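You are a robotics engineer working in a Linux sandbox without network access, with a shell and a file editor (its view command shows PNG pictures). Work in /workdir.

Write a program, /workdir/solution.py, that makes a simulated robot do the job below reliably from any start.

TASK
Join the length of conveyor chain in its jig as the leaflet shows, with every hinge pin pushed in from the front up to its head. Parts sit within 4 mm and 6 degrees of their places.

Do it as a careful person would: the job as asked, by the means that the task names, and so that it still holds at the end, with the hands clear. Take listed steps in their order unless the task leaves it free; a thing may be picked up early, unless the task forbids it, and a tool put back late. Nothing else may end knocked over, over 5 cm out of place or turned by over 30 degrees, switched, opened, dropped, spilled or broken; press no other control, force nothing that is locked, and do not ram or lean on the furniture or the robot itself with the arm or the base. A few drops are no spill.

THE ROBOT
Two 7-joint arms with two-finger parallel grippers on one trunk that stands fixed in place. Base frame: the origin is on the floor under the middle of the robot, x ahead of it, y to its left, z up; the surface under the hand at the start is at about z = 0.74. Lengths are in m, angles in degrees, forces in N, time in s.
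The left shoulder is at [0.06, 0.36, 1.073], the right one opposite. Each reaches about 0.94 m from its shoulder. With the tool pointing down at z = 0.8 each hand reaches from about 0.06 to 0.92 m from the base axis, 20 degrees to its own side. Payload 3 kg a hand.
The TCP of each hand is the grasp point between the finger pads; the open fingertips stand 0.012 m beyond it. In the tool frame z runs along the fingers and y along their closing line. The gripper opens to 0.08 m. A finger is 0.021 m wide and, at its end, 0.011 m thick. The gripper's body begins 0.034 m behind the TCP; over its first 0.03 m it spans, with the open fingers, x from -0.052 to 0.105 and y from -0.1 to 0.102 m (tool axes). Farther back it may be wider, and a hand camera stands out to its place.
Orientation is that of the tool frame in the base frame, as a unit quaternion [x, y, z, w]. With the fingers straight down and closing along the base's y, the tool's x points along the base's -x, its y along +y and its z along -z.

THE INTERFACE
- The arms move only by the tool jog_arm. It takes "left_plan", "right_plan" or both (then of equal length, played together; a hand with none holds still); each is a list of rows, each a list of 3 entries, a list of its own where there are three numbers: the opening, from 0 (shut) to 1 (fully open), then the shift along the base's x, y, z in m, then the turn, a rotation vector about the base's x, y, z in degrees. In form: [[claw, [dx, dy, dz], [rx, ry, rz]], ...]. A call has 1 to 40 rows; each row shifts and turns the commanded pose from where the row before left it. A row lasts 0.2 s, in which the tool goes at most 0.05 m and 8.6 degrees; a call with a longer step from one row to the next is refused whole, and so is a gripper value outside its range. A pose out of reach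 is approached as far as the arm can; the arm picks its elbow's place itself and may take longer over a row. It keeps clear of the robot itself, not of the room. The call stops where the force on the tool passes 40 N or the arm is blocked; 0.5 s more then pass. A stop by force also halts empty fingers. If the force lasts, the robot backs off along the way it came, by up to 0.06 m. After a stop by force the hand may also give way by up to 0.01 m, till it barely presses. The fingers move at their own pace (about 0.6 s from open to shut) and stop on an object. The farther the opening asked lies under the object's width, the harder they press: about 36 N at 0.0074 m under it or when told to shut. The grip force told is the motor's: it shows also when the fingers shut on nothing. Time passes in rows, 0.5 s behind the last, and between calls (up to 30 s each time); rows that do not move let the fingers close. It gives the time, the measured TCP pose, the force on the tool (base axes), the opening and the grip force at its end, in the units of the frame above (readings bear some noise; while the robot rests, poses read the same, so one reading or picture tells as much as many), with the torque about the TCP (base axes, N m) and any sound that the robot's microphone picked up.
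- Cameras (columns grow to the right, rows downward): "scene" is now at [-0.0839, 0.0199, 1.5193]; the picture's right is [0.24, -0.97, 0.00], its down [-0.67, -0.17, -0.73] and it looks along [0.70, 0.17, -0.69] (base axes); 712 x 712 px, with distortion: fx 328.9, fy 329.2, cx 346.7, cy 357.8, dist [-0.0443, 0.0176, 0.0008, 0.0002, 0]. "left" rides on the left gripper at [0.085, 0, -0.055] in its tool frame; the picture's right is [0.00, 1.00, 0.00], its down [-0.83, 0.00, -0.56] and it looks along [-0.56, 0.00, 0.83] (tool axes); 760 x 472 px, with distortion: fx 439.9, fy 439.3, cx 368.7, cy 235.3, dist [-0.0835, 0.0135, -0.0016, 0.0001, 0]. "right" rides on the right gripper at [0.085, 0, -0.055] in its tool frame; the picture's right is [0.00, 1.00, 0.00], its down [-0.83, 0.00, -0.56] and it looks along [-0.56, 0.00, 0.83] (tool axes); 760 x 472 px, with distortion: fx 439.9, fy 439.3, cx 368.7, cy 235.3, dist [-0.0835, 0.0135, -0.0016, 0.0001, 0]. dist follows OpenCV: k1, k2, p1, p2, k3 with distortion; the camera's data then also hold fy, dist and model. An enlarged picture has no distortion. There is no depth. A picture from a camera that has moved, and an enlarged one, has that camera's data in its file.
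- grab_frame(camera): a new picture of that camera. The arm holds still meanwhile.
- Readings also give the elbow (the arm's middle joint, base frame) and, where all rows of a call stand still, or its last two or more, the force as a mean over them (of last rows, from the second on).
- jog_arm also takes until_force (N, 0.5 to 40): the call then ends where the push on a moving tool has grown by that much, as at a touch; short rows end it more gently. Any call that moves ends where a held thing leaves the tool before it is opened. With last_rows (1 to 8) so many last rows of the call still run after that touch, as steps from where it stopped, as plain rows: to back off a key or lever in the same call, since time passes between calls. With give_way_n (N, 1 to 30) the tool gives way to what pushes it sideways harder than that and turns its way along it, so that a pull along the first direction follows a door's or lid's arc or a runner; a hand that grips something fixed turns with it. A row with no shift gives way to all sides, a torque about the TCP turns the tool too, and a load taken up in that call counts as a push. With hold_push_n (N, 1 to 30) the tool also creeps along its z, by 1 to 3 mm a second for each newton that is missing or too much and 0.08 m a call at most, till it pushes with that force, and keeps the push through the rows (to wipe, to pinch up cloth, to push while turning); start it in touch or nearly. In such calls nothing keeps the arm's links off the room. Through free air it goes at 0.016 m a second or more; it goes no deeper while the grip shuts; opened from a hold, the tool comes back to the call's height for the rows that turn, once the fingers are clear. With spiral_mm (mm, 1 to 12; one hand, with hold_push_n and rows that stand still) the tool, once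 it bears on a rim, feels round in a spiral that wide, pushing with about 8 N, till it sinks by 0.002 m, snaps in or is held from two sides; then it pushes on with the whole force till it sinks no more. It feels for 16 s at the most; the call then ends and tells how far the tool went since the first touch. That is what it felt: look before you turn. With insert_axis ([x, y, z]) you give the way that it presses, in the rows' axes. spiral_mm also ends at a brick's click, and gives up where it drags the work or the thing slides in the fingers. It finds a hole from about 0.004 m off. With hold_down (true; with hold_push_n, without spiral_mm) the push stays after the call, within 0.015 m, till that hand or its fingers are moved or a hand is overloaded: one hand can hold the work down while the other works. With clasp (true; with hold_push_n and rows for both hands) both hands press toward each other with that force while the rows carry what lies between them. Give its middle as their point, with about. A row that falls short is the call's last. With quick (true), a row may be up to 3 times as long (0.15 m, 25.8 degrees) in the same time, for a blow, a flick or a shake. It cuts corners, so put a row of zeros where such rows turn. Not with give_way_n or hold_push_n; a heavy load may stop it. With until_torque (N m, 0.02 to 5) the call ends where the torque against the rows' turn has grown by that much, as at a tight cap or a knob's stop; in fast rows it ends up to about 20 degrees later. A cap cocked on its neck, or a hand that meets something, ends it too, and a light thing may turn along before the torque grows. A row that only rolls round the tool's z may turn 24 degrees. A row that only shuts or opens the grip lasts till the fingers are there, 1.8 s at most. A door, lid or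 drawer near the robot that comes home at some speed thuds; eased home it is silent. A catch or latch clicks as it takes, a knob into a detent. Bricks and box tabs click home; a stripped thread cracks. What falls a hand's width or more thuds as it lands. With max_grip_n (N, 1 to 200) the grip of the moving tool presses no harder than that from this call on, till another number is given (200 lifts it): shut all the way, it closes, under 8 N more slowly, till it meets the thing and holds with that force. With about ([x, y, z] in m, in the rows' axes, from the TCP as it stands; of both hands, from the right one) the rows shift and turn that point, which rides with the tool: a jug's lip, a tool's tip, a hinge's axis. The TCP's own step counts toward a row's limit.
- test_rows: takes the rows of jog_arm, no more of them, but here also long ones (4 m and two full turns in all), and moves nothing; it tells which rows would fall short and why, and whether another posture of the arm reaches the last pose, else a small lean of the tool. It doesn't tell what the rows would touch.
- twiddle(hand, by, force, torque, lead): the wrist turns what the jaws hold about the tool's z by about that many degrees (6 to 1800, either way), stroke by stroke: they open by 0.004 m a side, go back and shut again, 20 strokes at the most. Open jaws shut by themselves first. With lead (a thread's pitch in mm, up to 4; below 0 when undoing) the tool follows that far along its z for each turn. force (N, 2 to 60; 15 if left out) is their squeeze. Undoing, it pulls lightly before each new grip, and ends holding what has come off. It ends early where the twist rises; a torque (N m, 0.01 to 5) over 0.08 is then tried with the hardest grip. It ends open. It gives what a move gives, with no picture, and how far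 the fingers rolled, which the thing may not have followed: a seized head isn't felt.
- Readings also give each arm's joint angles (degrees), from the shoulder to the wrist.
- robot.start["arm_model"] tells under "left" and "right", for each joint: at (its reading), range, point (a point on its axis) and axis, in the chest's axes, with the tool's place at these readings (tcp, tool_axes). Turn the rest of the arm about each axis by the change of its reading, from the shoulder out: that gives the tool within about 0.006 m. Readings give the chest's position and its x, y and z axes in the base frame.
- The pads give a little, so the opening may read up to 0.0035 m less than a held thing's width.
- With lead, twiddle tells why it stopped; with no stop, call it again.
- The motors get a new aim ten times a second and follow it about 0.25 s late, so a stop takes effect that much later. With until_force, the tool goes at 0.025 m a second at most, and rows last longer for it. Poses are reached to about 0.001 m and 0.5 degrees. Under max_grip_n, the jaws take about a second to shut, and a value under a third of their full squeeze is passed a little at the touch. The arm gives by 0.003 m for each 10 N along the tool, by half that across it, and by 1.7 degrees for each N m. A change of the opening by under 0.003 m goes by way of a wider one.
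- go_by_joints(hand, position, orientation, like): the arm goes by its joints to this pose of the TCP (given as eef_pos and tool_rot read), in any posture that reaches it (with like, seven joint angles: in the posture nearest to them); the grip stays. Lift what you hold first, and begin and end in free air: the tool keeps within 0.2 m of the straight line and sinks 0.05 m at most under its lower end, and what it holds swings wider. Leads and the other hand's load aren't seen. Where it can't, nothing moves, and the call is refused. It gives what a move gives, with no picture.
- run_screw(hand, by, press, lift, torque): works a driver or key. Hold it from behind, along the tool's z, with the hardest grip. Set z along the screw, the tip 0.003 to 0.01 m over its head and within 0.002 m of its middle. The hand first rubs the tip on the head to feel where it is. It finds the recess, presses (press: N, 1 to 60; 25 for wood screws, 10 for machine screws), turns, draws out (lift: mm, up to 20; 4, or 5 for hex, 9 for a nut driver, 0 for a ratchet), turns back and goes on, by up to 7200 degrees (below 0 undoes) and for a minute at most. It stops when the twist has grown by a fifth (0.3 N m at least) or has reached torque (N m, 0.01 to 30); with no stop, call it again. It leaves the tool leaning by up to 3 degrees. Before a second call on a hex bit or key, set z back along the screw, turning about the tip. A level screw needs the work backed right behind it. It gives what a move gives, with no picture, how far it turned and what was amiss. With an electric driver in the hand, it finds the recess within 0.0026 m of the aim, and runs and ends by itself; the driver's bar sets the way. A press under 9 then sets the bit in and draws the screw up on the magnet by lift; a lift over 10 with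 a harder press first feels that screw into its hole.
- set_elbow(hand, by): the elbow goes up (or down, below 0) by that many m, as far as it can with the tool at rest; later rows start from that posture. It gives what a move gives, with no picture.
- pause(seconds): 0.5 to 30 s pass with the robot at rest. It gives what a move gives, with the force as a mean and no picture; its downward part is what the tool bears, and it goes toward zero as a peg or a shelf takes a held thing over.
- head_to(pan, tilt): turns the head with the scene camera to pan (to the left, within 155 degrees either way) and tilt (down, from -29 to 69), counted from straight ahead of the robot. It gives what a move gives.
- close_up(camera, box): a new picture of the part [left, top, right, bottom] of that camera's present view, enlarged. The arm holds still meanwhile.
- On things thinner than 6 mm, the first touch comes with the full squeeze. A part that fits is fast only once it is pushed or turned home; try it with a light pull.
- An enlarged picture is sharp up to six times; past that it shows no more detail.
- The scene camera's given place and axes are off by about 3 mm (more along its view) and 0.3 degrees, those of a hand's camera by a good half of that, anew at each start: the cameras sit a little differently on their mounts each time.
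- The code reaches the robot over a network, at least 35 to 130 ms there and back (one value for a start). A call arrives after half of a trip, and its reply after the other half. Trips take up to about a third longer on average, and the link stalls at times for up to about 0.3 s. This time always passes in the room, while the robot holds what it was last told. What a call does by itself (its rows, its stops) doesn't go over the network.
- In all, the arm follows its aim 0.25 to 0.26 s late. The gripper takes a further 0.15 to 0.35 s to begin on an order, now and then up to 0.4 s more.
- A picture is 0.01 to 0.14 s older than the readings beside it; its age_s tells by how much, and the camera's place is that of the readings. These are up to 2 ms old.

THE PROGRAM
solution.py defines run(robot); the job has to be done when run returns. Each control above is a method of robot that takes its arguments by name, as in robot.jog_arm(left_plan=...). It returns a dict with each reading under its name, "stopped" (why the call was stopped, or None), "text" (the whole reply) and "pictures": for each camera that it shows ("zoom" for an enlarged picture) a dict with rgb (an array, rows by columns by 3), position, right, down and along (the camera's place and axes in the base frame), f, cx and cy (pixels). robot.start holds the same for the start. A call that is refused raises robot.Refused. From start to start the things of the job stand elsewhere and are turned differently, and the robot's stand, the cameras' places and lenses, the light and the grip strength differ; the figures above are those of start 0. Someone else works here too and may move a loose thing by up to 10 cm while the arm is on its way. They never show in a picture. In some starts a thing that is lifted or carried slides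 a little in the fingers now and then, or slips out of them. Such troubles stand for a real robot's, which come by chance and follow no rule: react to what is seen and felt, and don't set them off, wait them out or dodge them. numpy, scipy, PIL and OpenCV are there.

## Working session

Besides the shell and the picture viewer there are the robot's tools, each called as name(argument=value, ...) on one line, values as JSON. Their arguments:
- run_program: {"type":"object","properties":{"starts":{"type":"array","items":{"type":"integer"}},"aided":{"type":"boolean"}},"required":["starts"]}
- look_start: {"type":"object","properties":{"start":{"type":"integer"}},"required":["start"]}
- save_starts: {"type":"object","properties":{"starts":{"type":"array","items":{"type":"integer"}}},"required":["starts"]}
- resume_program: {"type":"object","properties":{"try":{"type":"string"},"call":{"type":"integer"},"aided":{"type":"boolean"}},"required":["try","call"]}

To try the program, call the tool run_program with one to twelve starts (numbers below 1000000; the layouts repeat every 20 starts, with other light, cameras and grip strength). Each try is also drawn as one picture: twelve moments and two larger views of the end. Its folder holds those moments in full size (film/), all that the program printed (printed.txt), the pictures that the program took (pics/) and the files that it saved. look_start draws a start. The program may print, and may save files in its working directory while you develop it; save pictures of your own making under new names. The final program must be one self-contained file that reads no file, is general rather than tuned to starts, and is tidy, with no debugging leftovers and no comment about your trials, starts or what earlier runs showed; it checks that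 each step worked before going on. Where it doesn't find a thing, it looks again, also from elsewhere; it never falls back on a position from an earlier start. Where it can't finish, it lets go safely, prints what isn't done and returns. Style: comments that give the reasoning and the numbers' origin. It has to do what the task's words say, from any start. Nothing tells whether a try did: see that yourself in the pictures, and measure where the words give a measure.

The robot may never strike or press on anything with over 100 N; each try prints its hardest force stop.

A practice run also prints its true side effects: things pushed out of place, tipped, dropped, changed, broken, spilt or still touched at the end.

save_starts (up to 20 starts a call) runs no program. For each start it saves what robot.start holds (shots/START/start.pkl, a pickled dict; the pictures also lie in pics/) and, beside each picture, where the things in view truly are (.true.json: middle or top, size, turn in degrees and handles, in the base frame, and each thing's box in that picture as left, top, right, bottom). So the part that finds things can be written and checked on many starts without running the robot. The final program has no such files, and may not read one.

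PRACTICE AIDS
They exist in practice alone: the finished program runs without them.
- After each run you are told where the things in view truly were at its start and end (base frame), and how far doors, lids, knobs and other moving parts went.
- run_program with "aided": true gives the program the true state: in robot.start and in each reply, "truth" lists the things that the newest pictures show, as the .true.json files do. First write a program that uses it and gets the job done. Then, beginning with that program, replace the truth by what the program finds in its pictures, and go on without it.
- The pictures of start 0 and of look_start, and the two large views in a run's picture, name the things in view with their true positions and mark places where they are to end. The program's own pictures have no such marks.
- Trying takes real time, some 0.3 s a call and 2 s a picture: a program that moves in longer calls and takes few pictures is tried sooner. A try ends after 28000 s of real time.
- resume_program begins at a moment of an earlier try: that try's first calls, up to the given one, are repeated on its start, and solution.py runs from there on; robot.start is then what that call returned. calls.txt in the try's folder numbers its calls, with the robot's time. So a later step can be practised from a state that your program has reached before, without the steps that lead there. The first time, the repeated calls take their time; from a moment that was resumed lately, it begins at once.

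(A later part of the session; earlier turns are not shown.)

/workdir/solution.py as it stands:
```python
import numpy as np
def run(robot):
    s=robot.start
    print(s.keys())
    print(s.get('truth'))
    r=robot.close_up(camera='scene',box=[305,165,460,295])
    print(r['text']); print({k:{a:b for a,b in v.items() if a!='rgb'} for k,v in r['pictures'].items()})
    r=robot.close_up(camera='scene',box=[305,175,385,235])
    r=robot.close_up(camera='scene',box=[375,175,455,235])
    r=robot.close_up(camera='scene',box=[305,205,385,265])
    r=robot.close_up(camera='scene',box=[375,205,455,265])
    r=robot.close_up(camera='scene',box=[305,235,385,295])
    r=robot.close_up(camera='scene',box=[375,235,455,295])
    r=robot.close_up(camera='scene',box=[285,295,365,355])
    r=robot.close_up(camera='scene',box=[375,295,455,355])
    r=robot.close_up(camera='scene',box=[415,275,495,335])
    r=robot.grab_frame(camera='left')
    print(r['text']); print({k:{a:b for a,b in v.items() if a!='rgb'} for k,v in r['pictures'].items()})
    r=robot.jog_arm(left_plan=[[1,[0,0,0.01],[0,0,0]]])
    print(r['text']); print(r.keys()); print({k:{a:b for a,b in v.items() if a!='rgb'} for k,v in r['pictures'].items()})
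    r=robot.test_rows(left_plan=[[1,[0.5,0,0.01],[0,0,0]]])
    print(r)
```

run_program(starts=[1], aided=true)

```text
start 1: the program ran to its end; ended at 2 s after 13 calls; force stops 0; side effects: none; picture: runs/002_start1/film.png
truly, at the start (base frame, m): plain link middle [0.522, 0.209, 0.748], turned -101.0 degrees; flight link middle [0.649, 0.275, 0.762], turned 83.0 degrees; plain link middle [0.768, 0.372, 0.748], turned -43.0 degrees; plain link middle [0.645, 0.471, 0.748], turned -160.0 degrees; plain link middle [0.54, 0.047, 0.748], turned 39.0 degrees; flight link middle [0.568, 0.331, 0.762], turned 2.0 degrees; plain link middle [0.515, -0.069, 0.748], turned -62.0 degrees; plain link middle [0.743, 0.043, 0.748], turned 126.0 degrees; hinge pin middle [0.752, -0.161, 0.763], turned -90.0 degrees; hinge pin middle [0.752, -0.191, 0.763], turned -90.0 degrees; hinge pin middle [0.752, -0.219, 0.763], turned -90.0 degrees; hinge pin middle [0.752, -0.251, 0.763], turned -90.0 degrees; hinge pin middle [0.752, -0.279, 0.763], turned -90.0 degrees; hinge pin middle [0.752, -0.311, 0.763], turned -90.0 degrees; hinge pin middle [0.752, -0.339, 0.763], turned -90.0 degrees
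truly, at the end (base frame, m): plain link middle [0.522, 0.209, 0.748], turned -101.0 degrees; flight link middle [0.649, 0.275, 0.762], turned 83.0 degrees; plain link middle [0.768, 0.372, 0.748], turned -43.0 degrees; plain link middle [0.645, 0.471, 0.748], turned -160.0 degrees; plain link middle [0.54, 0.047, 0.748], turned 39.0 degrees; flight link middle [0.568, 0.331, 0.762], turned 2.0 degrees; plain link middle [0.515, -0.069, 0.748], turned -62.0 degrees; plain link middle [0.743, 0.043, 0.748], turned 126.0 degrees; hinge pin middle [0.752, -0.161, 0.763], turned -90.0 degrees; hinge pin middle [0.752, -0.191, 0.763], turned -90.0 degrees; hinge pin middle [0.752, -0.219, 0.763], turned -90.0 degrees; hinge pin middle [0.752, -0.251, 0.763], turned -90.0 degrees; hinge pin middle [0.752, -0.279, 0.763], turned -90.0 degrees; hinge pin middle [0.752, -0.311, 0.763], turned -90.0 degrees; hinge pin middle [0.752, -0.339, 0.763], turned -90.0 degrees
'stopped': None, 'text': 'left hand would fall short: row 1 (row 1: the arm is stretched; short by 0.248 m and 0.0 degrees; no clear posture reaches the last pose from here)', 'left hand would fall short': 'row 1 (row 1: the arm is stretched; short by 0.248 m and 0.0 degrees; no clear posture reaches the last pose from here)', 'truth': [{'name': 'plain link', 'centre': [0.522, 0.209, 0.748], 'size': [0.055, 0.056, 0.017], 'yaw': -101.0, 'tilt': 0, 'foot_top_z': [0.74, 0.757]}, {'name': 'flight link', 'centre': [0.649, 0.275, 0.762], 'size': [0.055, 0.056, 0.045], 'yaw': 83.0, 'tilt': 0, 'foot_top_z': [0.74, 0.785]}, {'name': 'plain link', 'centre': [0.768, 0.372, 0.748], 'size': [0.055, 0.056, 0.017], 'yaw': -43.0, 'tilt': 0, 'foot_top_z': [0.74, 0.757]}, {'name': 'plain link', 'centre': [0.645, 0.471, 0.748],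 'size': [0.055, 0.056, 0.017], 'yaw': -160.0, 'tilt': 0, 'foot_top_z': [0.74, 0.757]}, {'name': 'plain link', 'centre': [0.54, 0.047, 0.748], 'size': [0.055, 0.056, 0.017], 'yaw': 39.0, 'tilt': 0, 'foot_top_z': [0.74, 0.757]}, {'name': 'flight link', 'centre': [0.568, 0.331, 0.762], 'size': [0.055, 0.056, 0.045], 'yaw': 2.0, 'tilt': 0, 'foot_top_z': [0.74, 0.785]}, {'name': 'plain link', 'centre': [0.515, -0.069, 0.748], 'size': [0.055, 0.056, 0.017], 'yaw': -62.0, 'tilt': 0, 'foot_top_z': [0.74, 0.757]}, {'name': 'plain link', 'centre': [0.743, 0.043, 0.748], 'size': [0.055, 0.056, 0.017], 'yaw': 126.0, 'tilt': 0, 'foot_top_z': [0.74, 0.757]}, {'name': 'hinge pin', 'centre': [0.752, -0.161, 0.763], 'size': [0.011, 0.011, 0.064], 'yaw': -90.0, 'tilt': 90, 'foot_top_z': [0.756, 0.769]}, {'name': 'hinge pin', 'centre': [0.752, -0.191, 0.763], 'size': [0.011, 0.011, 0.064], 'yaw': -90.0, 'tilt': 90, 'foot_top_z': [0.756, 0.769]}, {'name': 'hinge pin', 'centre': [0.752, -0.219, 0.763], 'size': [0.011, 0.011, 0.064], 'yaw': -90.0, 'tilt': 90, 'foot_top_z': [0.756, 0.769]}, {'name': 'hinge pin', 'centre': [0.752, -0.251, 0.763], 'size': [0.011, 0.011, 0.064], 'yaw': -90.0, 'tilt': 90, 'foot_top_z': [0.756, 0.769]}, {'name': 'hinge pin', 'centre': [0.752, -0.279, 0.763], 'size': [0.011, 0.011, 0.064], 'yaw': -90.0, 'tilt': 90, 'foot_top_z': [0.756, 0.769]}, {'name': 'hinge pin', 'centre': [0.752, -0.311, 0.763], 'size': [0.011, 0.011, 0.064], 'yaw': -90.0, 'tilt': 90, 'foot_top_z': [0.756, 0.769]}, {'name': 'hinge pin', 'centre': [0.752, -0.339, 0.763], 'size': [0.011, 0.011, 0.064], 'yaw': -90.0, 'tilt': 90, 'foot_top_z': [0.756, 0.769]}], 'pictures': {}}
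```

```bash
cd /workdir; ls -R runs/002_start1; cat runs/002_start1/calls.txt; cut -c1-900 runs/002_start1/printed.txt | head -120
```

```text
runs/002_start1:
calls.txt
film
film.png
pics
printed.txt
solution.py

runs/002_start1/film:
00_0s.png
01_0s.png
02_0s.png
03_0s.png
04_0s.png
05_0s.png
06_2s.png
07_2s.png
08_2s.png
09_2s.png
10_2s.png
11_2s.png

runs/002_start1/pics:
000_left.json
000_left.png
000_right.json
000_right.png
000_scene.json
000_scene.png
001_zoom.json
001_zoom.png
002_zoom.json
002_zoom.png
003_zoom.json
003_zoom.png
004_zoom.json
004_zoom.png
005_zoom.json
005_zoom.png
006_zoom.json
006_zoom.png
007_zoom.json
007_zoom.png
008_zoom.json
008_zoom.png
009_zoom.json
009_zoom.png
010_zoom.json
010_zoom.png
011_left.json
011_left.png
1 0.1 s close_up
2 0.2 s close_up
3 0.3 s close_up
4 0.4 s close_up
5 0.5 s close_up
6 0.5 s close_up
7 0.6 s close_up
8 0.7 s close_up
9 0.8 s close_up
10 0.9 s close_up
11 1.0 s grab_frame
12 1.7 s jog_arm
13 1.8 s test_rows
dict_keys(['stopped', 'text', 'clock', 'left_eef_pos', 'left_tool_rot', 'left_force', 'left_torque', 'left_width', 'left_grip_force', 'left_joint angles', 'left_elbow', 'right_eef_pos', 'right_tool_rot', 'right_force', 'right_torque', 'right_width', 'right_grip_force', 'right_joint angles', 'right_elbow', 'chest position', 'chest axes', 'head pan, tilt', 'truth', 'pictures', 'arm_model'])
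[{'name': 'plain link', 'centre': [0.522, 0.209, 0.748], 'size': [0.055, 0.056, 0.017], 'yaw': -101.0, 'tilt': 0, 'foot_top_z': [0.74, 0.757]}, {'name': 'flight link', 'centre': [0.649, 0.275, 0.762], 'size': [0.055, 0.056, 0.045], 'yaw': 83.0, 'tilt': 0, 'foot_top_z': [0.74, 0.785]}, {'name': 'plain link', 'centre': [0.768, 0.372, 0.748], 'size': [0.055, 0.056, 0.017], 'yaw': -43.0, 'tilt': 0, 'foot_top_z': [0.74, 0.757]}, {'name': 'plain link', 'centre': [0.645, 0.471, 0.748], 'size': [0.055, 0.056, 0.017], 'yaw': -160.0, 'tilt': 0, 'foot_top_z': [0.74, 0.757]}, {'name': 'plain link', 'centre': [0.54, 0.047, 0.748], 'size': [0.055, 0.056, 0.017], 'yaw': 39.0, 'tilt': 0, 'foot_top_z': [0.74, 0.757]}, {'name': 'flight link', 'centre': [0.568, 0.331, 0.762], 'size': [0.055, 0.056, 0.045], 'yaw': 2.0, 'tilt': 0, 'foot_top_z': [0.74, 0.785]}, {'name': 'plain link', 'centre': [0.515, -0.069,
4.53 times; it has an f, cx and cy of its own
{'zoom': {'position': array([-0.0883,  0.0062,  1.5086]), 'right': array([ 0.0807, -0.9967,  0.    ]), 'down': array([-0.7765, -0.0628, -0.627 ]), 'along': array([ 0.625 ,  0.0506, -0.779 ]), 'f': 1728.2, 'cx': 191.1, 'cy': 941.5, 'age_s': 0.04}}
taken
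{'left': {'position': array([0.4877, 0.3313, 1.1463]), 'right': array([0.0013, 1.    , 0.0012]), 'down': array([ 0.8272, -0.0018,  0.562 ]), 'along': array([ 5.620e-01,  3.000e-04, -8.272e-01]), 'f': 439.9, 'cx': 368.7, 'cy': 235.3, 'fy': 439.3, 'dist': array([-0.0835,  0.0135, -0.0016,  0.0001,  0.    ]), 'model': 'radial', 'age_s': 0.044}}
clock: 1.7
left_eef_pos: [0.574, 0.3312, 1.101]
left_tool_rot: [0.0, 1.0, 0.0, 0.0]
left_force: [0.1, -0.4, 0.2]
left_torque: [-0.02, 0.0, -0.02]
left_width: 0.0799
left_grip_force: 0.1
left_joint angles: [-0.4, -6.9, 3.5, 122.0, 0.5, 64.8, 2.9]
left_elbow: [0.1039, 0.3555, 1.3984]
right_eef_pos: [0.6203, -0.2824, 1.0466]
right_tool_rot: [0.0, 1.0, 0.0, 0.0]
right_force: [-0.2, -0.2, 0.3]
right_torque: [0.02, -0.04, -0.01]
right_width: 0.08
right_grip_force: 0.1
right_joint angles: [5.7, 4.3, 2.2, 116.8, -0.2, 58.8, 8.0]
right_elbow: [0.1654, -0.3443, 1.3837]
left joints allow a turn about the tool's z of: [210.0, -110.0]
chest position: [0.0001, 0.0, 1.0729]
chest axes: [[1.0, 0.0, -0.0001], [0.0, 1.0, 0.0], [0.0001, 0.0, 1.0]]
head pan, tilt: [4.6, 51.2]
dict_keys(['stopped', 'text', 'clock', 'left_eef_pos', 'left_tool_rot', 'left_force', 'left_torque', 'left_width', 'left_grip_force', 'left_joint angles', 'left_elbow', 'right_eef_pos', 'right_tool_rot', 'right_force', 'right_torque', 'right_width', 'right_grip_force', 'right_joint angles', 'right_elbow', "left joints allow a turn about the tool's z of", 'chest position', 'chest axes', 'head pan, tilt', 'truth', 'pictures'])
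{}
{'stopped': None, 'text': 'left hand would fall short: row 1 (row 1: the arm is stretched; short by 0.248 m and 0.0 degrees; no clear posture reaches the last pose from here)', 'left hand would fall short': 'row 1 (row 1: the arm is stretched; short by 0.248 m and 0.0 degrees; no clear posture reaches the last pose from here)', 'truth': [{'name': 'plain link', 'centre': [0.522, 0.209, 0.748], 'size': [0.055, 0.056, 0.017], 'yaw': -101.0, 'tilt': 0, 'foot_top_z': [0.74, 0.757]}, {'name': 'flight link', 'centre': [0.649, 0.275, 0.762], 'size': [0.055, 0.056, 0.045], 'yaw': 83.0, 'tilt': 0, 'foot_top_z': [0.74, 0.785]}, {'name': 'plain link', 'centre': [0.768, 0.372, 0.748], 'size': [0.055, 0.056, 0.017], 'yaw': -43.0, 'tilt': 0, 'foot_top_z': [0.74, 0.757]}, {'name': 'plain link', 'centre': [0.645, 0.471, 0.748], 'size': [0.055, 0.056, 0.017], 'yaw': -160.0, 'tilt': 0, 'foot_top_z': [0.74,
```

View /workdir/runs/002_start1/pics/001_zoom.png

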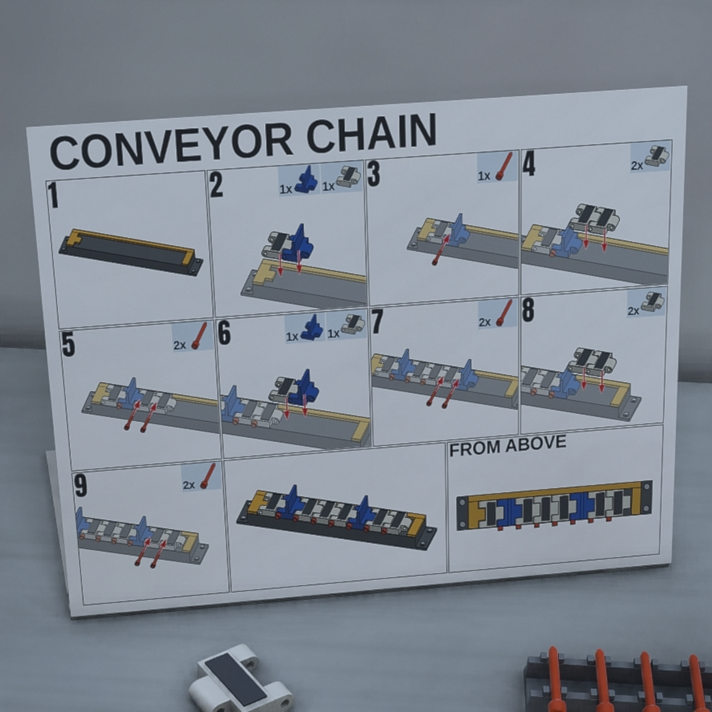

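View /workdir/runs/002_start1/pics/008_zoom.png

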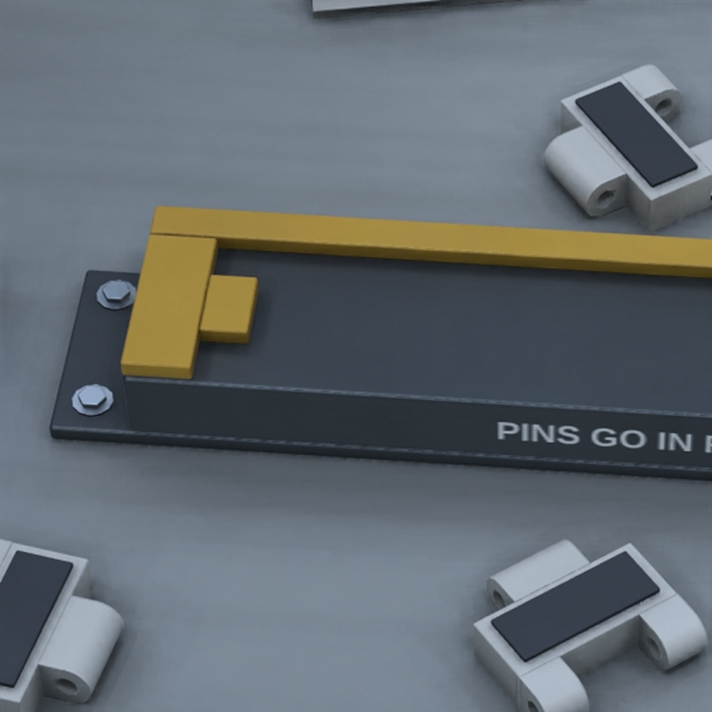

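View /workdir/runs/002_start1/film.png

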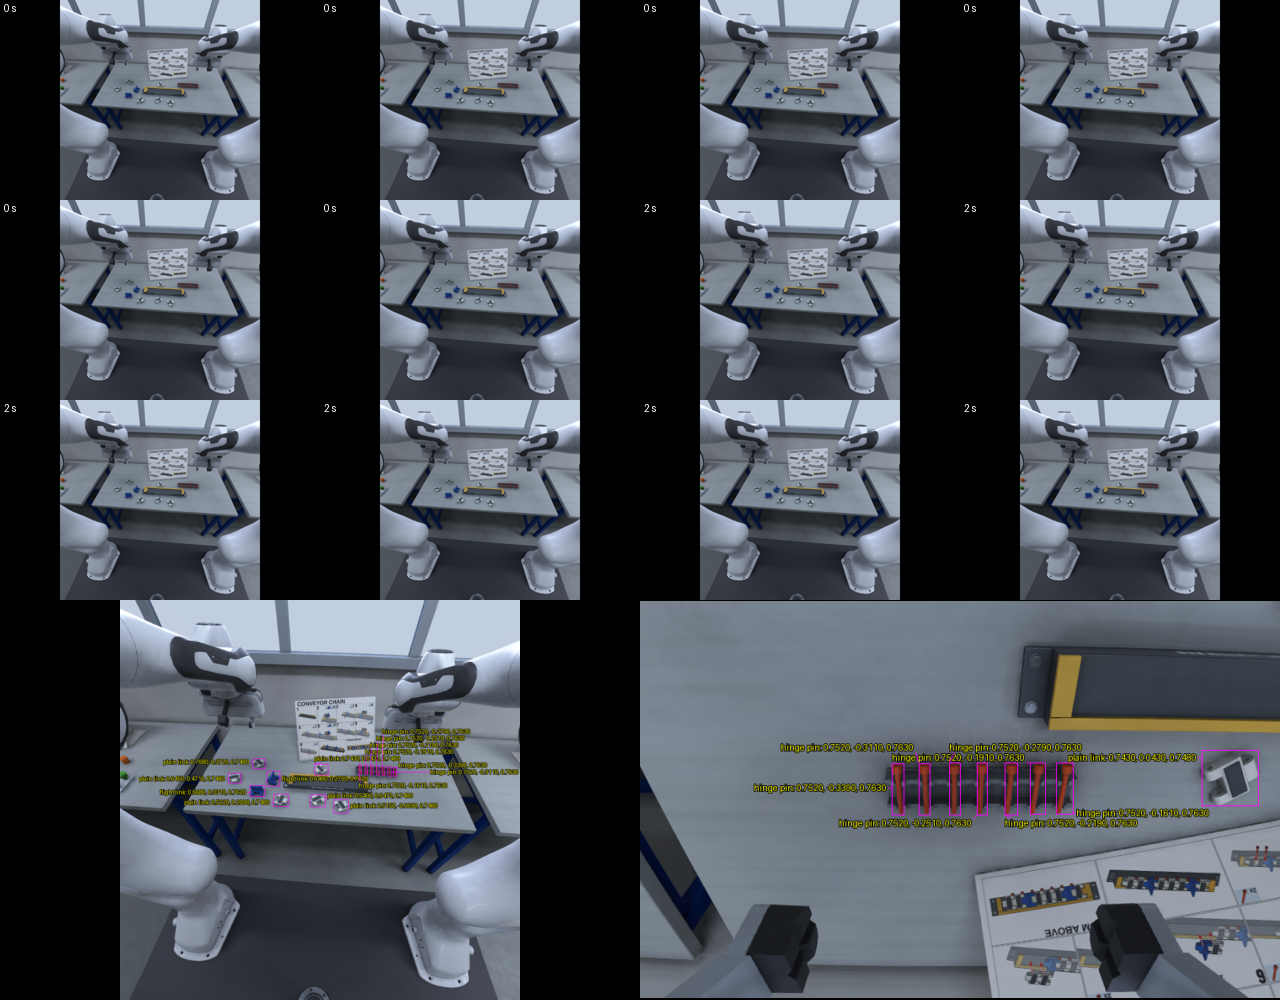

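```bash
cd /workdir; python3 -c "
import cv2,numpy as np
I=[cv2.imread(f'runs/002_start1/pics/{i:03d}_zoom.png') for i in range(2,11)]
print([i.shape for i in I])
cv2.imwrite('dev/a.png',np.vstack([np.hstack(I[0:2]),np.hstack(I[4:6])]))
cv2.imwrite('dev/b.png',np.hstack(I[7:9]))
"; cat runs/002_start1/pics/00[2-9]_zoom.json
```

```text
[(712, 712, 3), (712, 712, 3), (712, 712, 3), (712, 712, 3), (712, 712, 3), (712, 712, 3), (712, 712, 3), (712, 712, 3), (712, 712, 3)]
{"position": [-0.0883, 0.0062, 1.5086], "right": [0.0807, -0.9967, 0.0], "down": [-0.7765, -0.0628, -0.627], "along": [0.625, 0.0506, -0.779], "f": 3356.3, "cx": 371.3, "cy": 1711.6, "age_s": 0.03}{"position": [-0.0883, 0.0062, 1.5086], "right": [0.0807, -0.9967, 0.0], "down": [-0.7765, -0.0628, -0.627], "along": [0.625, 0.0506, -0.779], "f": 3342.2, "cx": -249.6, "cy": 1707.8, "age_s": 0.043}{"position": [-0.0883, 0.0062, 1.5086], "right": [0.0807, -0.9967, 0.0], "down": [-0.7765, -0.0628, -0.627], "along": [0.625, 0.0506, -0.779], "f": 3366.8, "cx": 371.0, "cy": 1446.1, "age_s": 0.034}{"position": [-0.0883, 0.0062, 1.5086], "right": [0.0807, -0.9967, 0.0], "down": [-0.7765, -0.0628, -0.627], "along": [0.625, 0.0506, -0.779], "f": 3349.2, "cx": -249.4, "cy": 1442.3, "age_s": 0.024}{"position": [-0.0883, 0.0062, 1.5086], "right": [0.0807, -0.9967, 0.0], "down": [-0.7765, -0.0628, -0.627], "along": [0.625, 0.0506, -0.779], "f": 3374.0, "cx": 371.0, "cy": 1179.9, "age_s": 0.037}{"position": [-0.0883, 0.0062, 1.5086], "right": [0.0807, -0.9967, 0.0], "down": [-0.7765, -0.0628, -0.627], "along": [0.625, 0.0506, -0.779], "f": 3359.8, "cx": -250.2, "cy": 1177.9, "age_s": 0.028}{"position": [-0.0883, 0.0062, 1.5086], "right": [0.0807, -0.9967, 0.0], "down": [-0.7765, -0.0628, -0.627], "along": [0.625, 0.0506, -0.779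], "f": 3384.7, "cx": 549.2, "cy": 647.6, "age_s": 0.041}{"position": [-0.0883, 0.0062, 1.5086], "right": [0.0807, -0.9967, 0.0], "down": [-0.7765, -0.0628, -0.627], "along": [0.625, 0.0506, -0.779], "f": 3374.0, "cx": -250.5, "cy": 647.4, "age_s": 0.031}
```

View /workdir/dev/a.png

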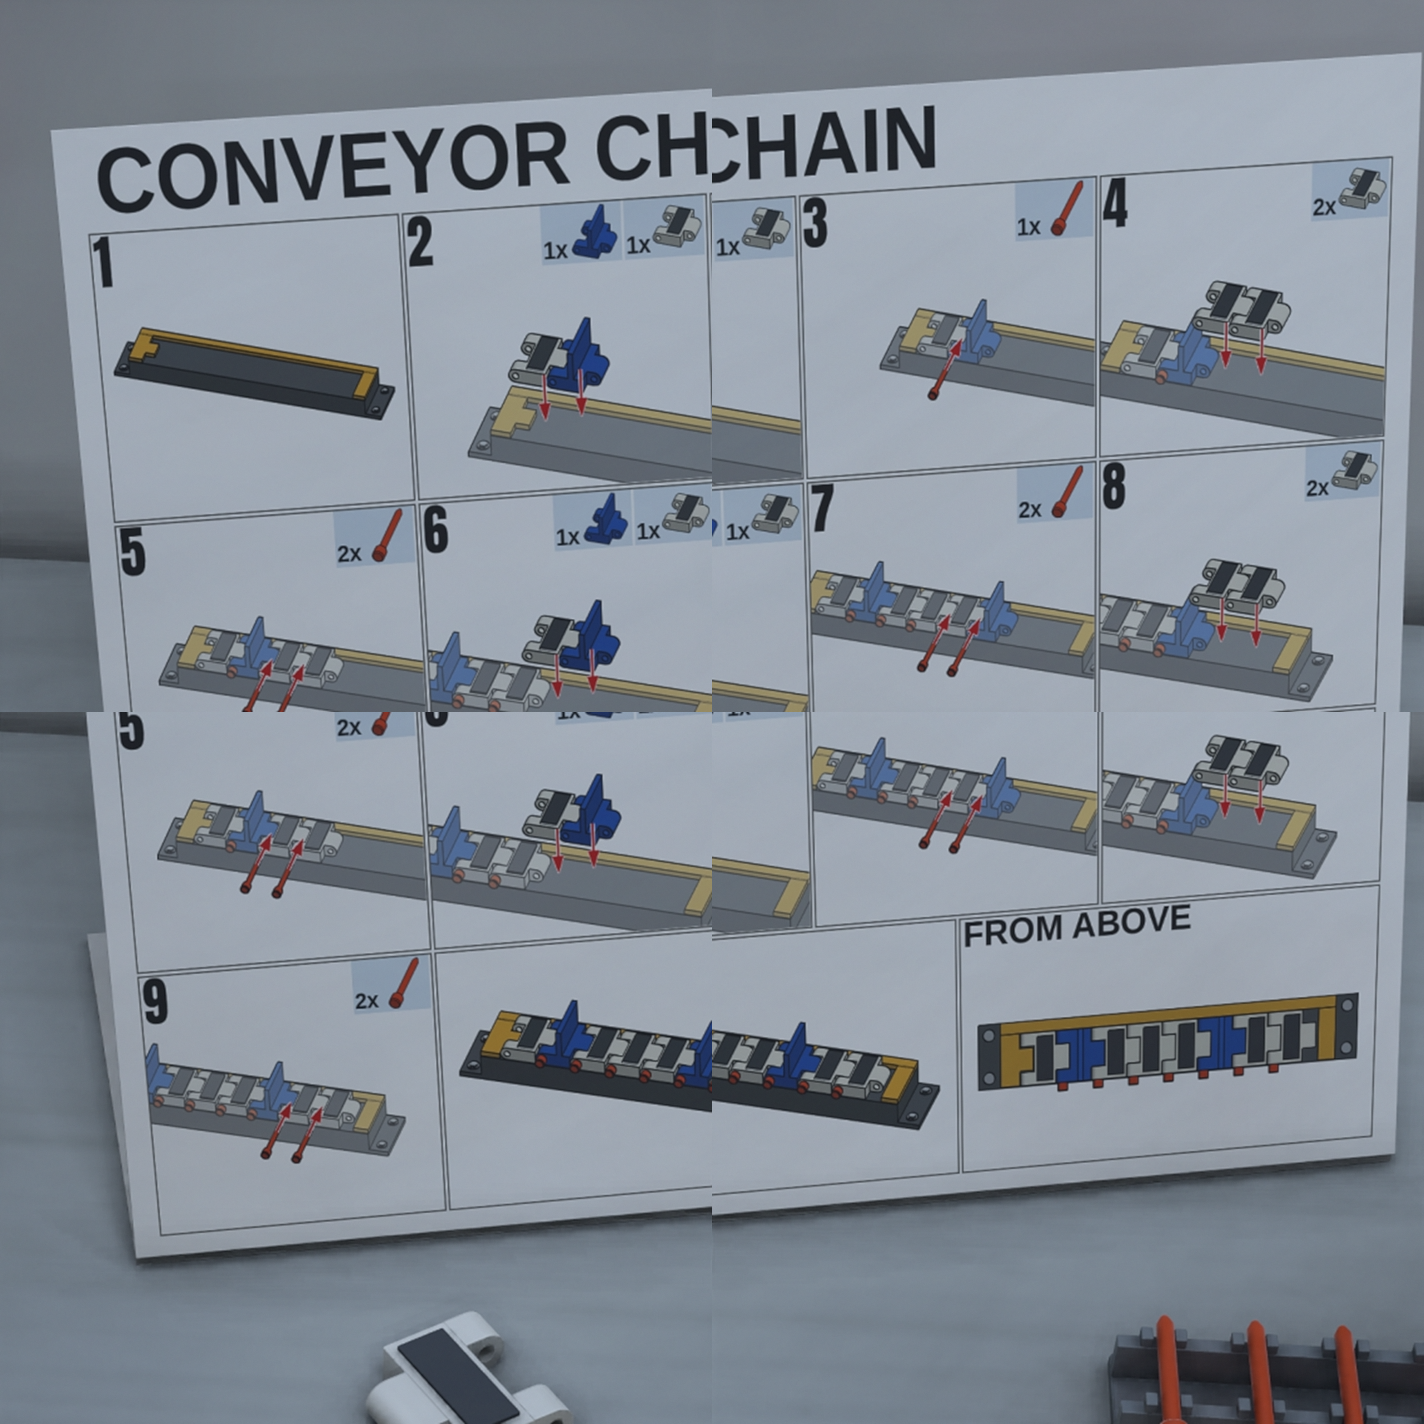

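View /workdir/dev/b.png

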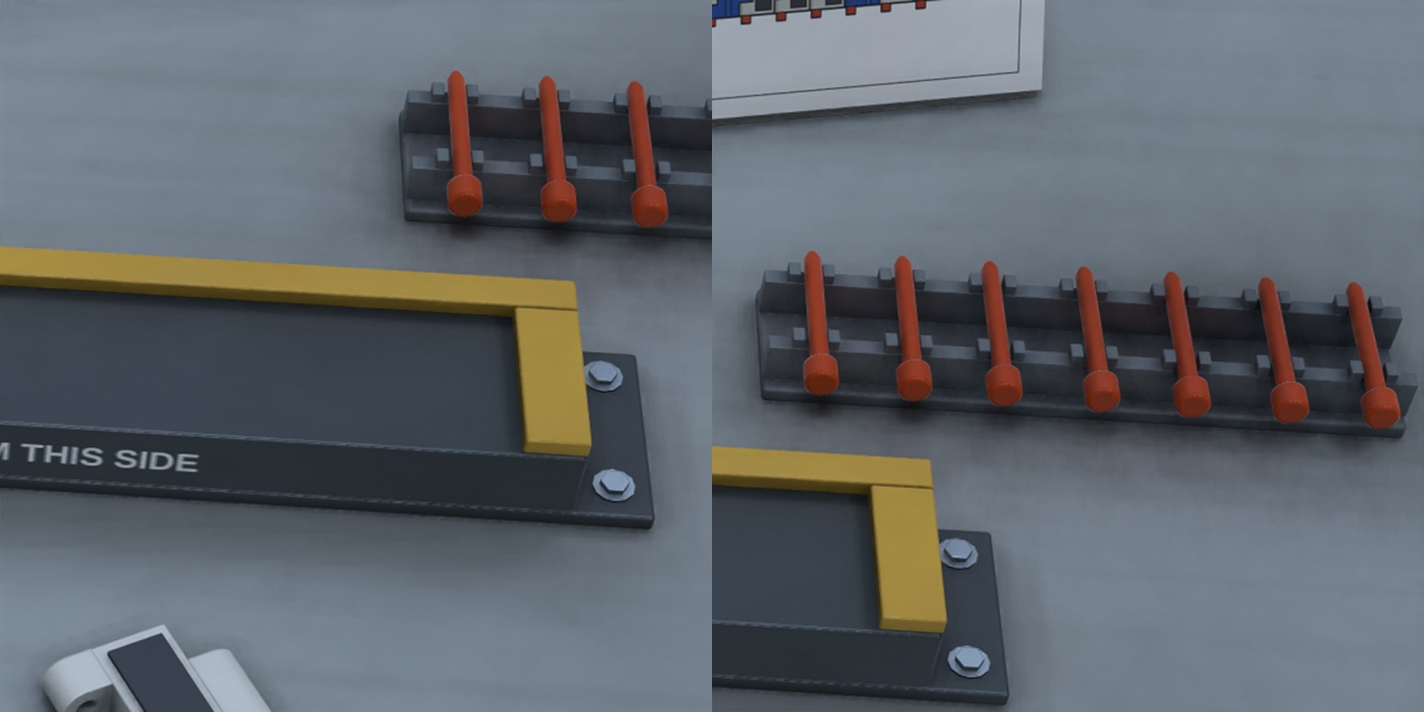

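```bash
cd /workdir; cat > dev/lib0.py <<'E'
import numpy as np, cv2, pickle
from scipy.spatial.transform import Rotation as Rot
DOWN=np.diag([-1.,1.,-1.])
def rz(a): return Rot.from_euler('z',a,degrees=True).as_matrix()
def ry(a): return Rot.from_euler('y',a,degrees=True).as_matrix()
def rx(a): return Rot.from_euler('x',a,degrees=True).as_matrix()
class Bot:
    def __init__(s,robot):
        s.r=robot; s.last=robot.start; s.open={'left':1.,'right':1.}; s.log=[]; s.n=0
    def pose(s,h):
        return np.array(s.last[h+'_eef_pos']),Rot.from_quat(s.last[h+'_tool_rot']).as_matrix()
    def jog(s,h,rows,**k):
        r=s.r.jog_arm(**{h+'_plan':rows},**k); s.last=r
        s.log.append({a:b for a,b in r.items() if a not in('pictures',)})
        if r['stopped']: print('STOP',r['stopped'])
        return r
    def move(s,h,p,R=None,claw=None,step=0.04,**k):
        p0,R0=s.pose(h)
        if R is None: R=R0
        if claw is not None: s.open[h]=claw
        d=np.array(p)-p0; w=Rot.from_matrix(R@R0.T).as_rotvec(degrees=True)
        n=int(max(1,np.ceil(np.linalg.norm(d)/step),np.ceil(np.linalg.norm(w)/8)))
        while n>0:
            m=min(n,40); 
            r=s.jog(h,[[s.open[h],(d/n).tolist(),(w/n).tolist()]]*m,**k)
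            d=d*(1-m/n); w=w*(1-m/n); n-=m
        p1,R1=s.pose(h)
        print(h,'move err',np.round((p1-p)*1000,1),np.round(Rot.from_matrix(R1@R.T).as_rotvec(degrees=True),2),r[h+'_joint angles'],r[h+'_force'],r[h+'_tool_rot'])
        return r
    def snap(s,cam,box=None,tag=''):
        r=s.r.grab_frame(camera=cam) if box is None else s.r.close_up(camera=cam,box=[int(b) for b in box])
        s.n+=1
        pic=r['pictures'][cam if box is None else 'zoom']
        pickle.dump(dict(pic=pic,state={a:b for a,b in s.last.items() if a!='pictures'},cam=cam,box=box,tag=tag,truth=r.get('truth')),open(f'snap{s.n:03d}.pkl','wb'))
        return pic
    def look_from(s,h,cam_pos,R,**k):
        return s.move(h,np.array(cam_pos)-R@np.array([0.085,0,-0.055]),R,**k)
    def look_at(s,h,target,R,dist,**k):
        al=R@np.array([-0.561,0,0.828])
        return s.look_from(h,np.array(target)-dist*al,R,**k)
E
cat > dev/exp1.py <<'E'
def run(robot):
    b=Bot(robot)
    # jig approx (0.65,0.06)
    b.move('right',[0.5,-0.4,1.05])
    h='left'
    Rv=ry(34.1)@DOWN
    print(Rv@np.array([-0.561,0,0.828]))
    full=[0,0,760,472]
    # straight down on jig ends
    b.look_at(h,[0.65,0.06,0.77],Rv,0.30); b.snap(h); b.snap(h,full)
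    b.look_at(h,[0.65,0.20,0.77],Rv,0.20); b.snap(h); b.snap(h,[220,130,520,340])
    b.look_at(h,[0.65,-0.10,0.77],Rv,0.20); b.snap(h); b.snap(h,[220,130,520,340])
    b.look_at(h,[0.65,-0.10,0.77],DOWN,0.20); b.snap(h); b.snap(h,[220,130,520,340])
    b.look_at(h,[0.65,0.20,0.77],DOWN,0.20); b.snap(h); b.snap(h,[220,130,520,340])
    b.look_at(h,[0.65,0.20,0.77],ry(-25)@DOWN,0.22); b.snap(h); b.snap(h,[220,130,520,340])
    b.look_at(h,[0.65,0.20,0.77],rz(90)@DOWN,0.22); b.snap(h); b.snap(h,[220,130,520,340])
    # a plain link and a flight link
    b.move(h,[0.55,0.2,0.92],DOWN)
    T=[0.522,0.209,0.748]
    b.look_at(h,T,rz(-11)@Rv,0.2); b.snap(h,[260,155,480,315])
    b.look_at(h,T,rz(-11)@DOWN,0.2); b.snap(h,[260,155,480,315])
    b.look_at(h,T,rz(-11)@ry(-30)@DOWN,0.24); b.snap(h,[280,170,460,300])
    b.look_at(h,T,rz(79)@DOWN,0.2); b.snap(h,[260,155,480,315])
    b.look_at(h,T,rz(79)@ry(-30)@DOWN,0.24); b.snap(h,[280,170,460,300])
    T=[0.568,0.331,0.755]
    b.move(h,[0.55,0.3,0.92],DOWN)
    b.look_at(h,T,rz(2)@Rv,0.22); b.snap(h,[260,155,480,315])
    b.look_at(h,T,rz(2)@DOWN,0.22); b.snap(h,[260,155,480,315])
    b.look_at(h,T,rz(92)@DOWN,0.22); b.snap(h,[260,155,480,315])
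    b.look_at(h,T,rz(92)@ry(-30)@DOWN,0.26); b.snap(h,[270,160,470,310])
    b.move(h,[0.5,0.35,1.0],DOWN)
    for c in (0.7,0.14,0):
        b.move(h,[0.5,0.35,1.0],DOWN,claw=c); b.jog(h,[[c,[0,0,0],[0,0,0]]]*3); b.snap(h)
    h='right'
    T=[0.752,-0.25,0.763]
    b.look_at(h,T,Rv,0.2); b.snap(h);b.snap(h,[260,155,480,315])
    b.look_at(h,T,DOWN,0.2); b.snap(h);b.snap(h,[260,155,480,315])
    b.look_at(h,T,rz(90)@DOWN,0.2); b.snap(h);b.snap(h,[260,155,480,315])
    pickle.dump(b.log,open('log.pkl','wb'))
E
cat dev/lib0.py dev/exp1.py > solution.py
```

```text
(no output)
```

run_program(starts=[1], aided=true)

```text
start 1: the program ran to its end; ended at 63 s after 61 calls; force stops 0; side effects: none; picture: runs/003_start1/film.png
truly, at the start (base frame, m): plain link middle [0.522, 0.209, 0.748], turned -101.0 degrees; flight link middle [0.649, 0.275, 0.762], turned 83.0 degrees; plain link middle [0.768, 0.372, 0.748], turned -43.0 degrees; plain link middle [0.645, 0.471, 0.748], turned -160.0 degrees; plain link middle [0.54, 0.047, 0.748], turned 39.0 degrees; flight link middle [0.568, 0.331, 0.762], turned 2.0 degrees; plain link middle [0.515, -0.069, 0.748], turned -62.0 degrees; plain link middle [0.743, 0.043, 0.748], turned 126.0 degrees; hinge pin middle [0.752, -0.161, 0.763], turned -90.0 degrees; hinge pin middle [0.752, -0.191, 0.763], turned -90.0 degrees; hinge pin middle [0.752, -0.219, 0.763], turned -90.0 degrees; hinge pin middle [0.752, -0.251, 0.763], turned -90.0 degrees; hinge pin middle [0.752, -0.279, 0.763], turned -90.0 degrees; hinge pin middle [0.752, -0.311, 0.763], turned -90.0 degrees; hinge pin middle [0.752, -0.339, 0.763], turned -90.0 degrees
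truly, at the end (base frame, m): plain link middle [0.522, 0.209, 0.748], turned -101.0 degrees; flight link middle [0.649, 0.275, 0.762], turned 83.0 degrees; plain link middle [0.768, 0.372, 0.748], turned -43.0 degrees; plain link middle [0.645, 0.471, 0.748], turned -160.0 degrees; plain link middle [0.54, 0.047, 0.748], turned 39.0 degrees; flight link middle [0.568, 0.331, 0.762], turned 2.0 degrees; plain link middle [0.515, -0.069, 0.748], turned -62.0 degrees; plain link middle [0.743, 0.043, 0.748], turned 126.0 degrees; hinge pin middle [0.752, -0.161, 0.763], turned -90.0 degrees; hinge pin middle [0.752, -0.191, 0.763], turned -90.0 degrees; hinge pin middle [0.752, -0.219, 0.763], turned -90.0 degrees; hinge pin middle [0.752, -0.251, 0.763], turned -90.0 degrees; hinge pin middle [0.752, -0.279, 0.763], turned -90.0 degrees; hinge pin middle [0.752, -0.311, 0.763], turned -90.0 degrees; hinge pin middle [0.752, -0.339, 0.763], turned -90.0 degrees; chain leaflet middle [0.947, -0.025, 0.873], turned -77.0 degrees
.23  0.  ] [26.9, 7.2, -8.8, 134.0, 1.9, 39.0, 16.7] [0.0, -0.1, -0.1] [0.0, 1.0, -0.001, -0.002]
left move err [ 1.4 -0.2  1.3] [-0.09 -0.32 -0.15] [21.8, 33.0, -6.0, 102.7, 6.0, 78.3, 1.6] [-0.3, 0.2, 1.7] [0.093, 0.952, 0.028, -0.289]
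left move err [-1.   1.5 -2.2] [-0.34  0.03  0.09] [25.5, 8.6, -6.8, 145.7, 2.9, 25.7, 5.4] [-0.2, 0.1, 0.2] [0.095, 0.995, -0.003, 0.0]
left move err [-0.6 -0.8  1.5] [ 0.14  0.41 -0.03] [87.6, 19.9, -67.5, 173.1, -20.6, -32.3, 35.6] [-0.3, 0.2, -0.3] [0.093, 0.962, -0.024, 0.254]
left move err [ 1.2 -0.8 -1.1] [0.59 0.19 0.13] [72.2, 19.6, -48.1, 137.8, 27.2, 32.2, 81.4] [0.3, 0.6, -0.7] [-0.637, 0.771, 0.005, 0.002]
left move err [-0.7  0.2 -0.5] [ 0.04 -0.1   0.39] [98.1, 43.1, -60.0, 125.0, 14.4, 48.1, 108.9] [0.6, 0.4, -0.2] [-0.617, 0.743, 0.165, 0.2]
left move err [0.2 0.7 0. ] [-0.11  0.23 -0.57] [59.9, 7.5, -52.6, 137.8, 9.9, 38.2, -0.8] [0.3, 0.1, 0.0] [0.005, 1.0, -0.001, -0.002]
left move err [-0.6 -0.5  0.5] [0.2  0.09 0.22] [36.1, 42.3, -41.4, 95.4, 24.3, 88.3, -12.2] [0.3, 0.6, 0.5] [-0.019, 0.956, -0.004, -0.294]
left move err [ 1.1 -0.2  0.6] [-0.34 -0.35 -0.28] [60.2, 11.2, -54.6, 142.7, 18.1, 31.7, -7.7] [0.3, -0.1, -0.6] [-0.015, 1.0, -0.003, 0.003]
left move err [-0.4 -0.4 -1.1] [-0.09  0.24  0.27] [71.7, 27.5, -62.8, 132.5, 38.7, 41.2, 72.9] [0.6, 0.6, 0.0] [0.721, -0.693, -0.001, 0.002]
left move err [-0.1  1.3  0.4] [ 0.   -0.19 -0.04] [87.5, 51.3, -65.8, 119.6, 24.1, 53.5, 100.6] [0.6, 0.8, -0.1] [0.695, -0.671, -0.185, -0.181]
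left move err [-0.5 -2.4 -0.9] [ 0.   -0.11 -0.34] [134.3, 18.7, -133.0, 144.1, 17.8, 50.2, -12.2] [0.0, -0.2, 1.2] [0.003, 1.0, 0.0, 0.001]
left move err [-0.2  0.4 -0.2] [0.34 0.34 0.23] [133.7, 18.6, -132.8, 143.7, 17.2, 50.9, -11.6] [0.2, 0.1, 0.7] [-0.002, 1.0, 0.003, -0.003]
left move err [ 0.8 -0.1  0.1] [-0.11 -0.23  0.11] [133.8, 18.7, -132.9, 143.8, 17.9, 50.3, -12.2] [-0.7, 0.2, 0.1] [-0.001, 1.0, -0.001, 0.002]
left move err [-0.1  0.6  0. ] [-0.23  0.34 -0.34] [133.7, 18.6, -133.0, 143.7, 17.7, 50.9, -12.7] [-0.7, 0.6, 0.3] [0.003, 1.0, -0.002, -0.003]
right move err [-43.3 -22.8  24.6] [-0.07 -4.78 -0.22] [5.8, 69.4, 1.2, 31.1, 2.2, 108.6, 6.8] [-0.3, -0.2, -0.8] [0.002, 0.967, 0.0, -0.253]
right move err [2.  0.5 1. ] [-0.34 -0.11  0.  ] [9.6, 35.4, -0.1, 97.5, -0.3, 47.0, 9.7] [0.8, -0.1, -0.2] [0.0, 1.0, -0.003, 0.001]
right move err [ 0.5 -0.2 -1.4] [0.   0.16 0.49] [-6.5, 40.5, 16.0, 90.8, -13.4, 50.7, -76.1] [0.2, 0.2, 0.8] [0.71, -0.704, -0.001, 0.001]
```

```bash
cd /workdir; ls runs runs/003*; cat runs/003*/printed.txt
```

```text
runs:
002_start1
003_start1

runs/003_start1:
calls.txt
film
film.png
log.pkl
pics
printed.txt
snap001.pkl
snap002.pkl
snap003.pkl
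snap004.pkl
snap005.pkl
snap006.pkl
snap007.pkl
snap008.pkl
snap009.pkl
snap010.pkl
snap011.pkl
snap012.pkl
snap013.pkl
snap014.pkl
snap015.pkl
snap016.pkl
snap017.pkl
snap018.pkl
snap019.pkl
snap020.pkl
snap021.pkl
snap022.pkl
snap023.pkl
snap024.pkl
snap025.pkl
snap026.pkl
snap027.pkl
snap028.pkl
snap029.pkl
snap030.pkl
snap031.pkl
snap032.pkl
solution.py
right move err [-1.5  1.9  1.8] [ 0.11 -0.23  0.  ] [-0.3, -17.4, -4.5, 140.4, -1.4, 56.7, -3.9] [-0.2, -0.2, 0.2] [0.0, 1.0, 0.001, 0.002]
[ 3.32760225e-04  0.00000000e+00 -1.00015243e+00]
left move err [-7.9 17.   6.7] [ 0.03 -2.05  0.11] [17.3, 65.1, 11.4, 27.2, 2.9, 117.5, 25.6] [0.4, 0.0, -0.2] [-0.001, 0.961, 0.0, -0.276]
left move err [-0.3 -1.7 -0.6] [-0.29 -0.16 -0.15] [9.9, 55.1, 3.7, 60.5, 4.3, 97.6, 11.9] [0.1, -0.3, -0.3] [0.002, 0.957, -0.002, -0.292]
left move err [ -1.2 183.7   0.3] [-0.07 -0.02 -0.22] [18.1, 74.0, 6.5, 26.4, 6.2, 111.6, 22.2] [-0.2, 0.7, 0.2] [0.002, 0.956, 0.0, -0.293]
left move err [1.4 0.2 0.6] [-0.23  0.23  0.34] [35.3, 44.1, 5.0, 81.3, -3.9, 54.8, 41.6] [0.2, -0.6, 0.6] [-0.003, 1.0, -0.002, -0.002]
left move err [-1.7 -2.7 -1.5] [ 0.34 -0.46  0.11] [15.1, 21.6, 1.1, 120.2, -1.3, 37.9, 17.4] [-1.3, -0.7, -0.2] [-0.001, 1.0, 0.003, 0.004]
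left move err [1.1 0.4 1.5] [-0.04  0.18 -0.36] [43.4, 16.0, -29.9, 143.9, -35.9, -2.4, 52.0] [0.0, -0.5, 0.1] [0.003, 0.977, -0.001, 0.215]
left move err [ 0.5  0.8 -1.2] [0.   0.16 0.16] [36.9, 26.8, -19.5, 110.7, 12.4, 44.7, 100.5] [-0.5, 0.0, -0.1] [0.708, -0.706, -0.001, 0.001]
left move err [-1.7  0.1  1.6] [-0.11  0.23  0.  ] [26.9, 7.2, -8.8, 134.0, 1.9, 39.0, 16.7] [0.0, -0.1, -0.1] [0.0, 1.0, -0.001, -0.002]
left move err [ 1.4 -0.2  1.3] [-0.09 -0.32 -0.15] [21.8, 33.0, -6.0, 102.7, 6.0, 78.3, 1.6] [-0.3, 0.2, 1.7] [0.093, 0.952, 0.028, -0.289]
left move err [-1.   1.5 -2.2] [-0.34  0.03  0.09] [25.5, 8.6, -6.8, 145.7, 2.9, 25.7, 5.4] [-0.2, 0.1, 0.2] [0.095, 0.995, -0.003, 0.0]
left move err [-0.6 -0.8  1.5] [ 0.14  0.41 -0.03] [87.6, 19.9, -67.5, 173.1, -20.6, -32.3, 35.6] [-0.3, 0.2, -0.3] [0.093, 0.962, -0.024, 0.254]
left move err [ 1.2 -0.8 -1.1] [0.59 0.19 0.13] [72.2, 19.6, -48.1, 137.8, 27.2, 32.2, 81.4] [0.3, 0.6, -0.7] [-0.637, 0.771, 0.005, 0.002]
left move err [-0.7  0.2 -0.5] [ 0.04 -0.1   0.39] [98.1, 43.1, -60.0, 125.0, 14.4, 48.1, 108.9] [0.6, 0.4, -0.2] [-0.617, 0.743, 0.165, 0.2]
left move err [0.2 0.7 0. ] [-0.11  0.23 -0.57] [59.9, 7.5, -52.6, 137.8, 9.9, 38.2, -0.8] [0.3, 0.1, 0.0] [0.005, 1.0, -0.001, -0.002]
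left move err [-0.6 -0.5  0.5] [0.2  0.09 0.22] [36.1, 42.3, -41.4, 95.4, 24.3, 88.3, -12.2] [0.3, 0.6, 0.5] [-0.019, 0.956, -0.004, -0.294]
left move err [ 1.1 -0.2  0.6] [-0.34 -0.35 -0.28] [60.2, 11.2, -54.6, 142.7, 18.1, 31.7, -7.7] [0.3, -0.1, -0.6] [-0.015, 1.0, -0.003, 0.003]
left move err [-0.4 -0.4 -1.1] [-0.09  0.24  0.27] [71.7, 27.5, -62.8, 132.5, 38.7, 41.2, 72.9] [0.6, 0.6, 0.0] [0.721, -0.693, -0.001, 0.002]
left move err [-0.1  1.3  0.4] [ 0.   -0.19 -0.04] [87.5, 51.3, -65.8, 119.6, 24.1, 53.5, 100.6] [0.6, 0.8, -0.1] [0.695, -0.671, -0.185, -0.181]
left move err [-0.5 -2.4 -0.9] [ 0.   -0.11 -0.34] [134.3, 18.7, -133.0, 144.1, 17.8, 50.2, -12.2] [0.0, -0.2, 1.2] [0.003, 1.0, 0.0, 0.001]
left move err [-0.2  0.4 -0.2] [0.34 0.34 0.23] [133.7, 18.6, -132.8, 143.7, 17.2, 50.9, -11.6] [0.2, 0.1, 0.7] [-0.002, 1.0, 0.003, -0.003]
left move err [ 0.8 -0.1  0.1] [-0.11 -0.23  0.11] [133.8, 18.7, -132.9, 143.8, 17.9, 50.3, -12.2] [-0.7, 0.2, 0.1] [-0.001, 1.0, -0.001, 0.002]
left move err [-0.1  0.6  0. ] [-0.23  0.34 -0.34] [133.7, 18.6, -133.0, 143.7, 17.7, 50.9, -12.7] [-0.7, 0.6, 0.3] [0.003, 1.0, -0.002, -0.003]
right move err [-43.3 -22.8  24.6] [-0.07 -4.78 -0.22] [5.8, 69.4, 1.2, 31.1, 2.2, 108.6, 6.8] [-0.3, -0.2, -0.8] [0.002, 0.967, 0.0, -0.253]
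right move err [2.  0.5 1. ] [-0.34 -0.11  0.  ] [9.6, 35.4, -0.1, 97.5, -0.3, 47.0, 9.7] [0.8, -0.1, -0.2] [0.0, 1.0, -0.003, 0.001]
right move err [ 0.5 -0.2 -1.4] [0.   0.16 0.49] [-6.5, 40.5, 16.0, 90.8, -13.4, 50.7, -76.1] [0.2, 0.2, 0.8] [0.71, -0.704, -0.001, 0.001]
```

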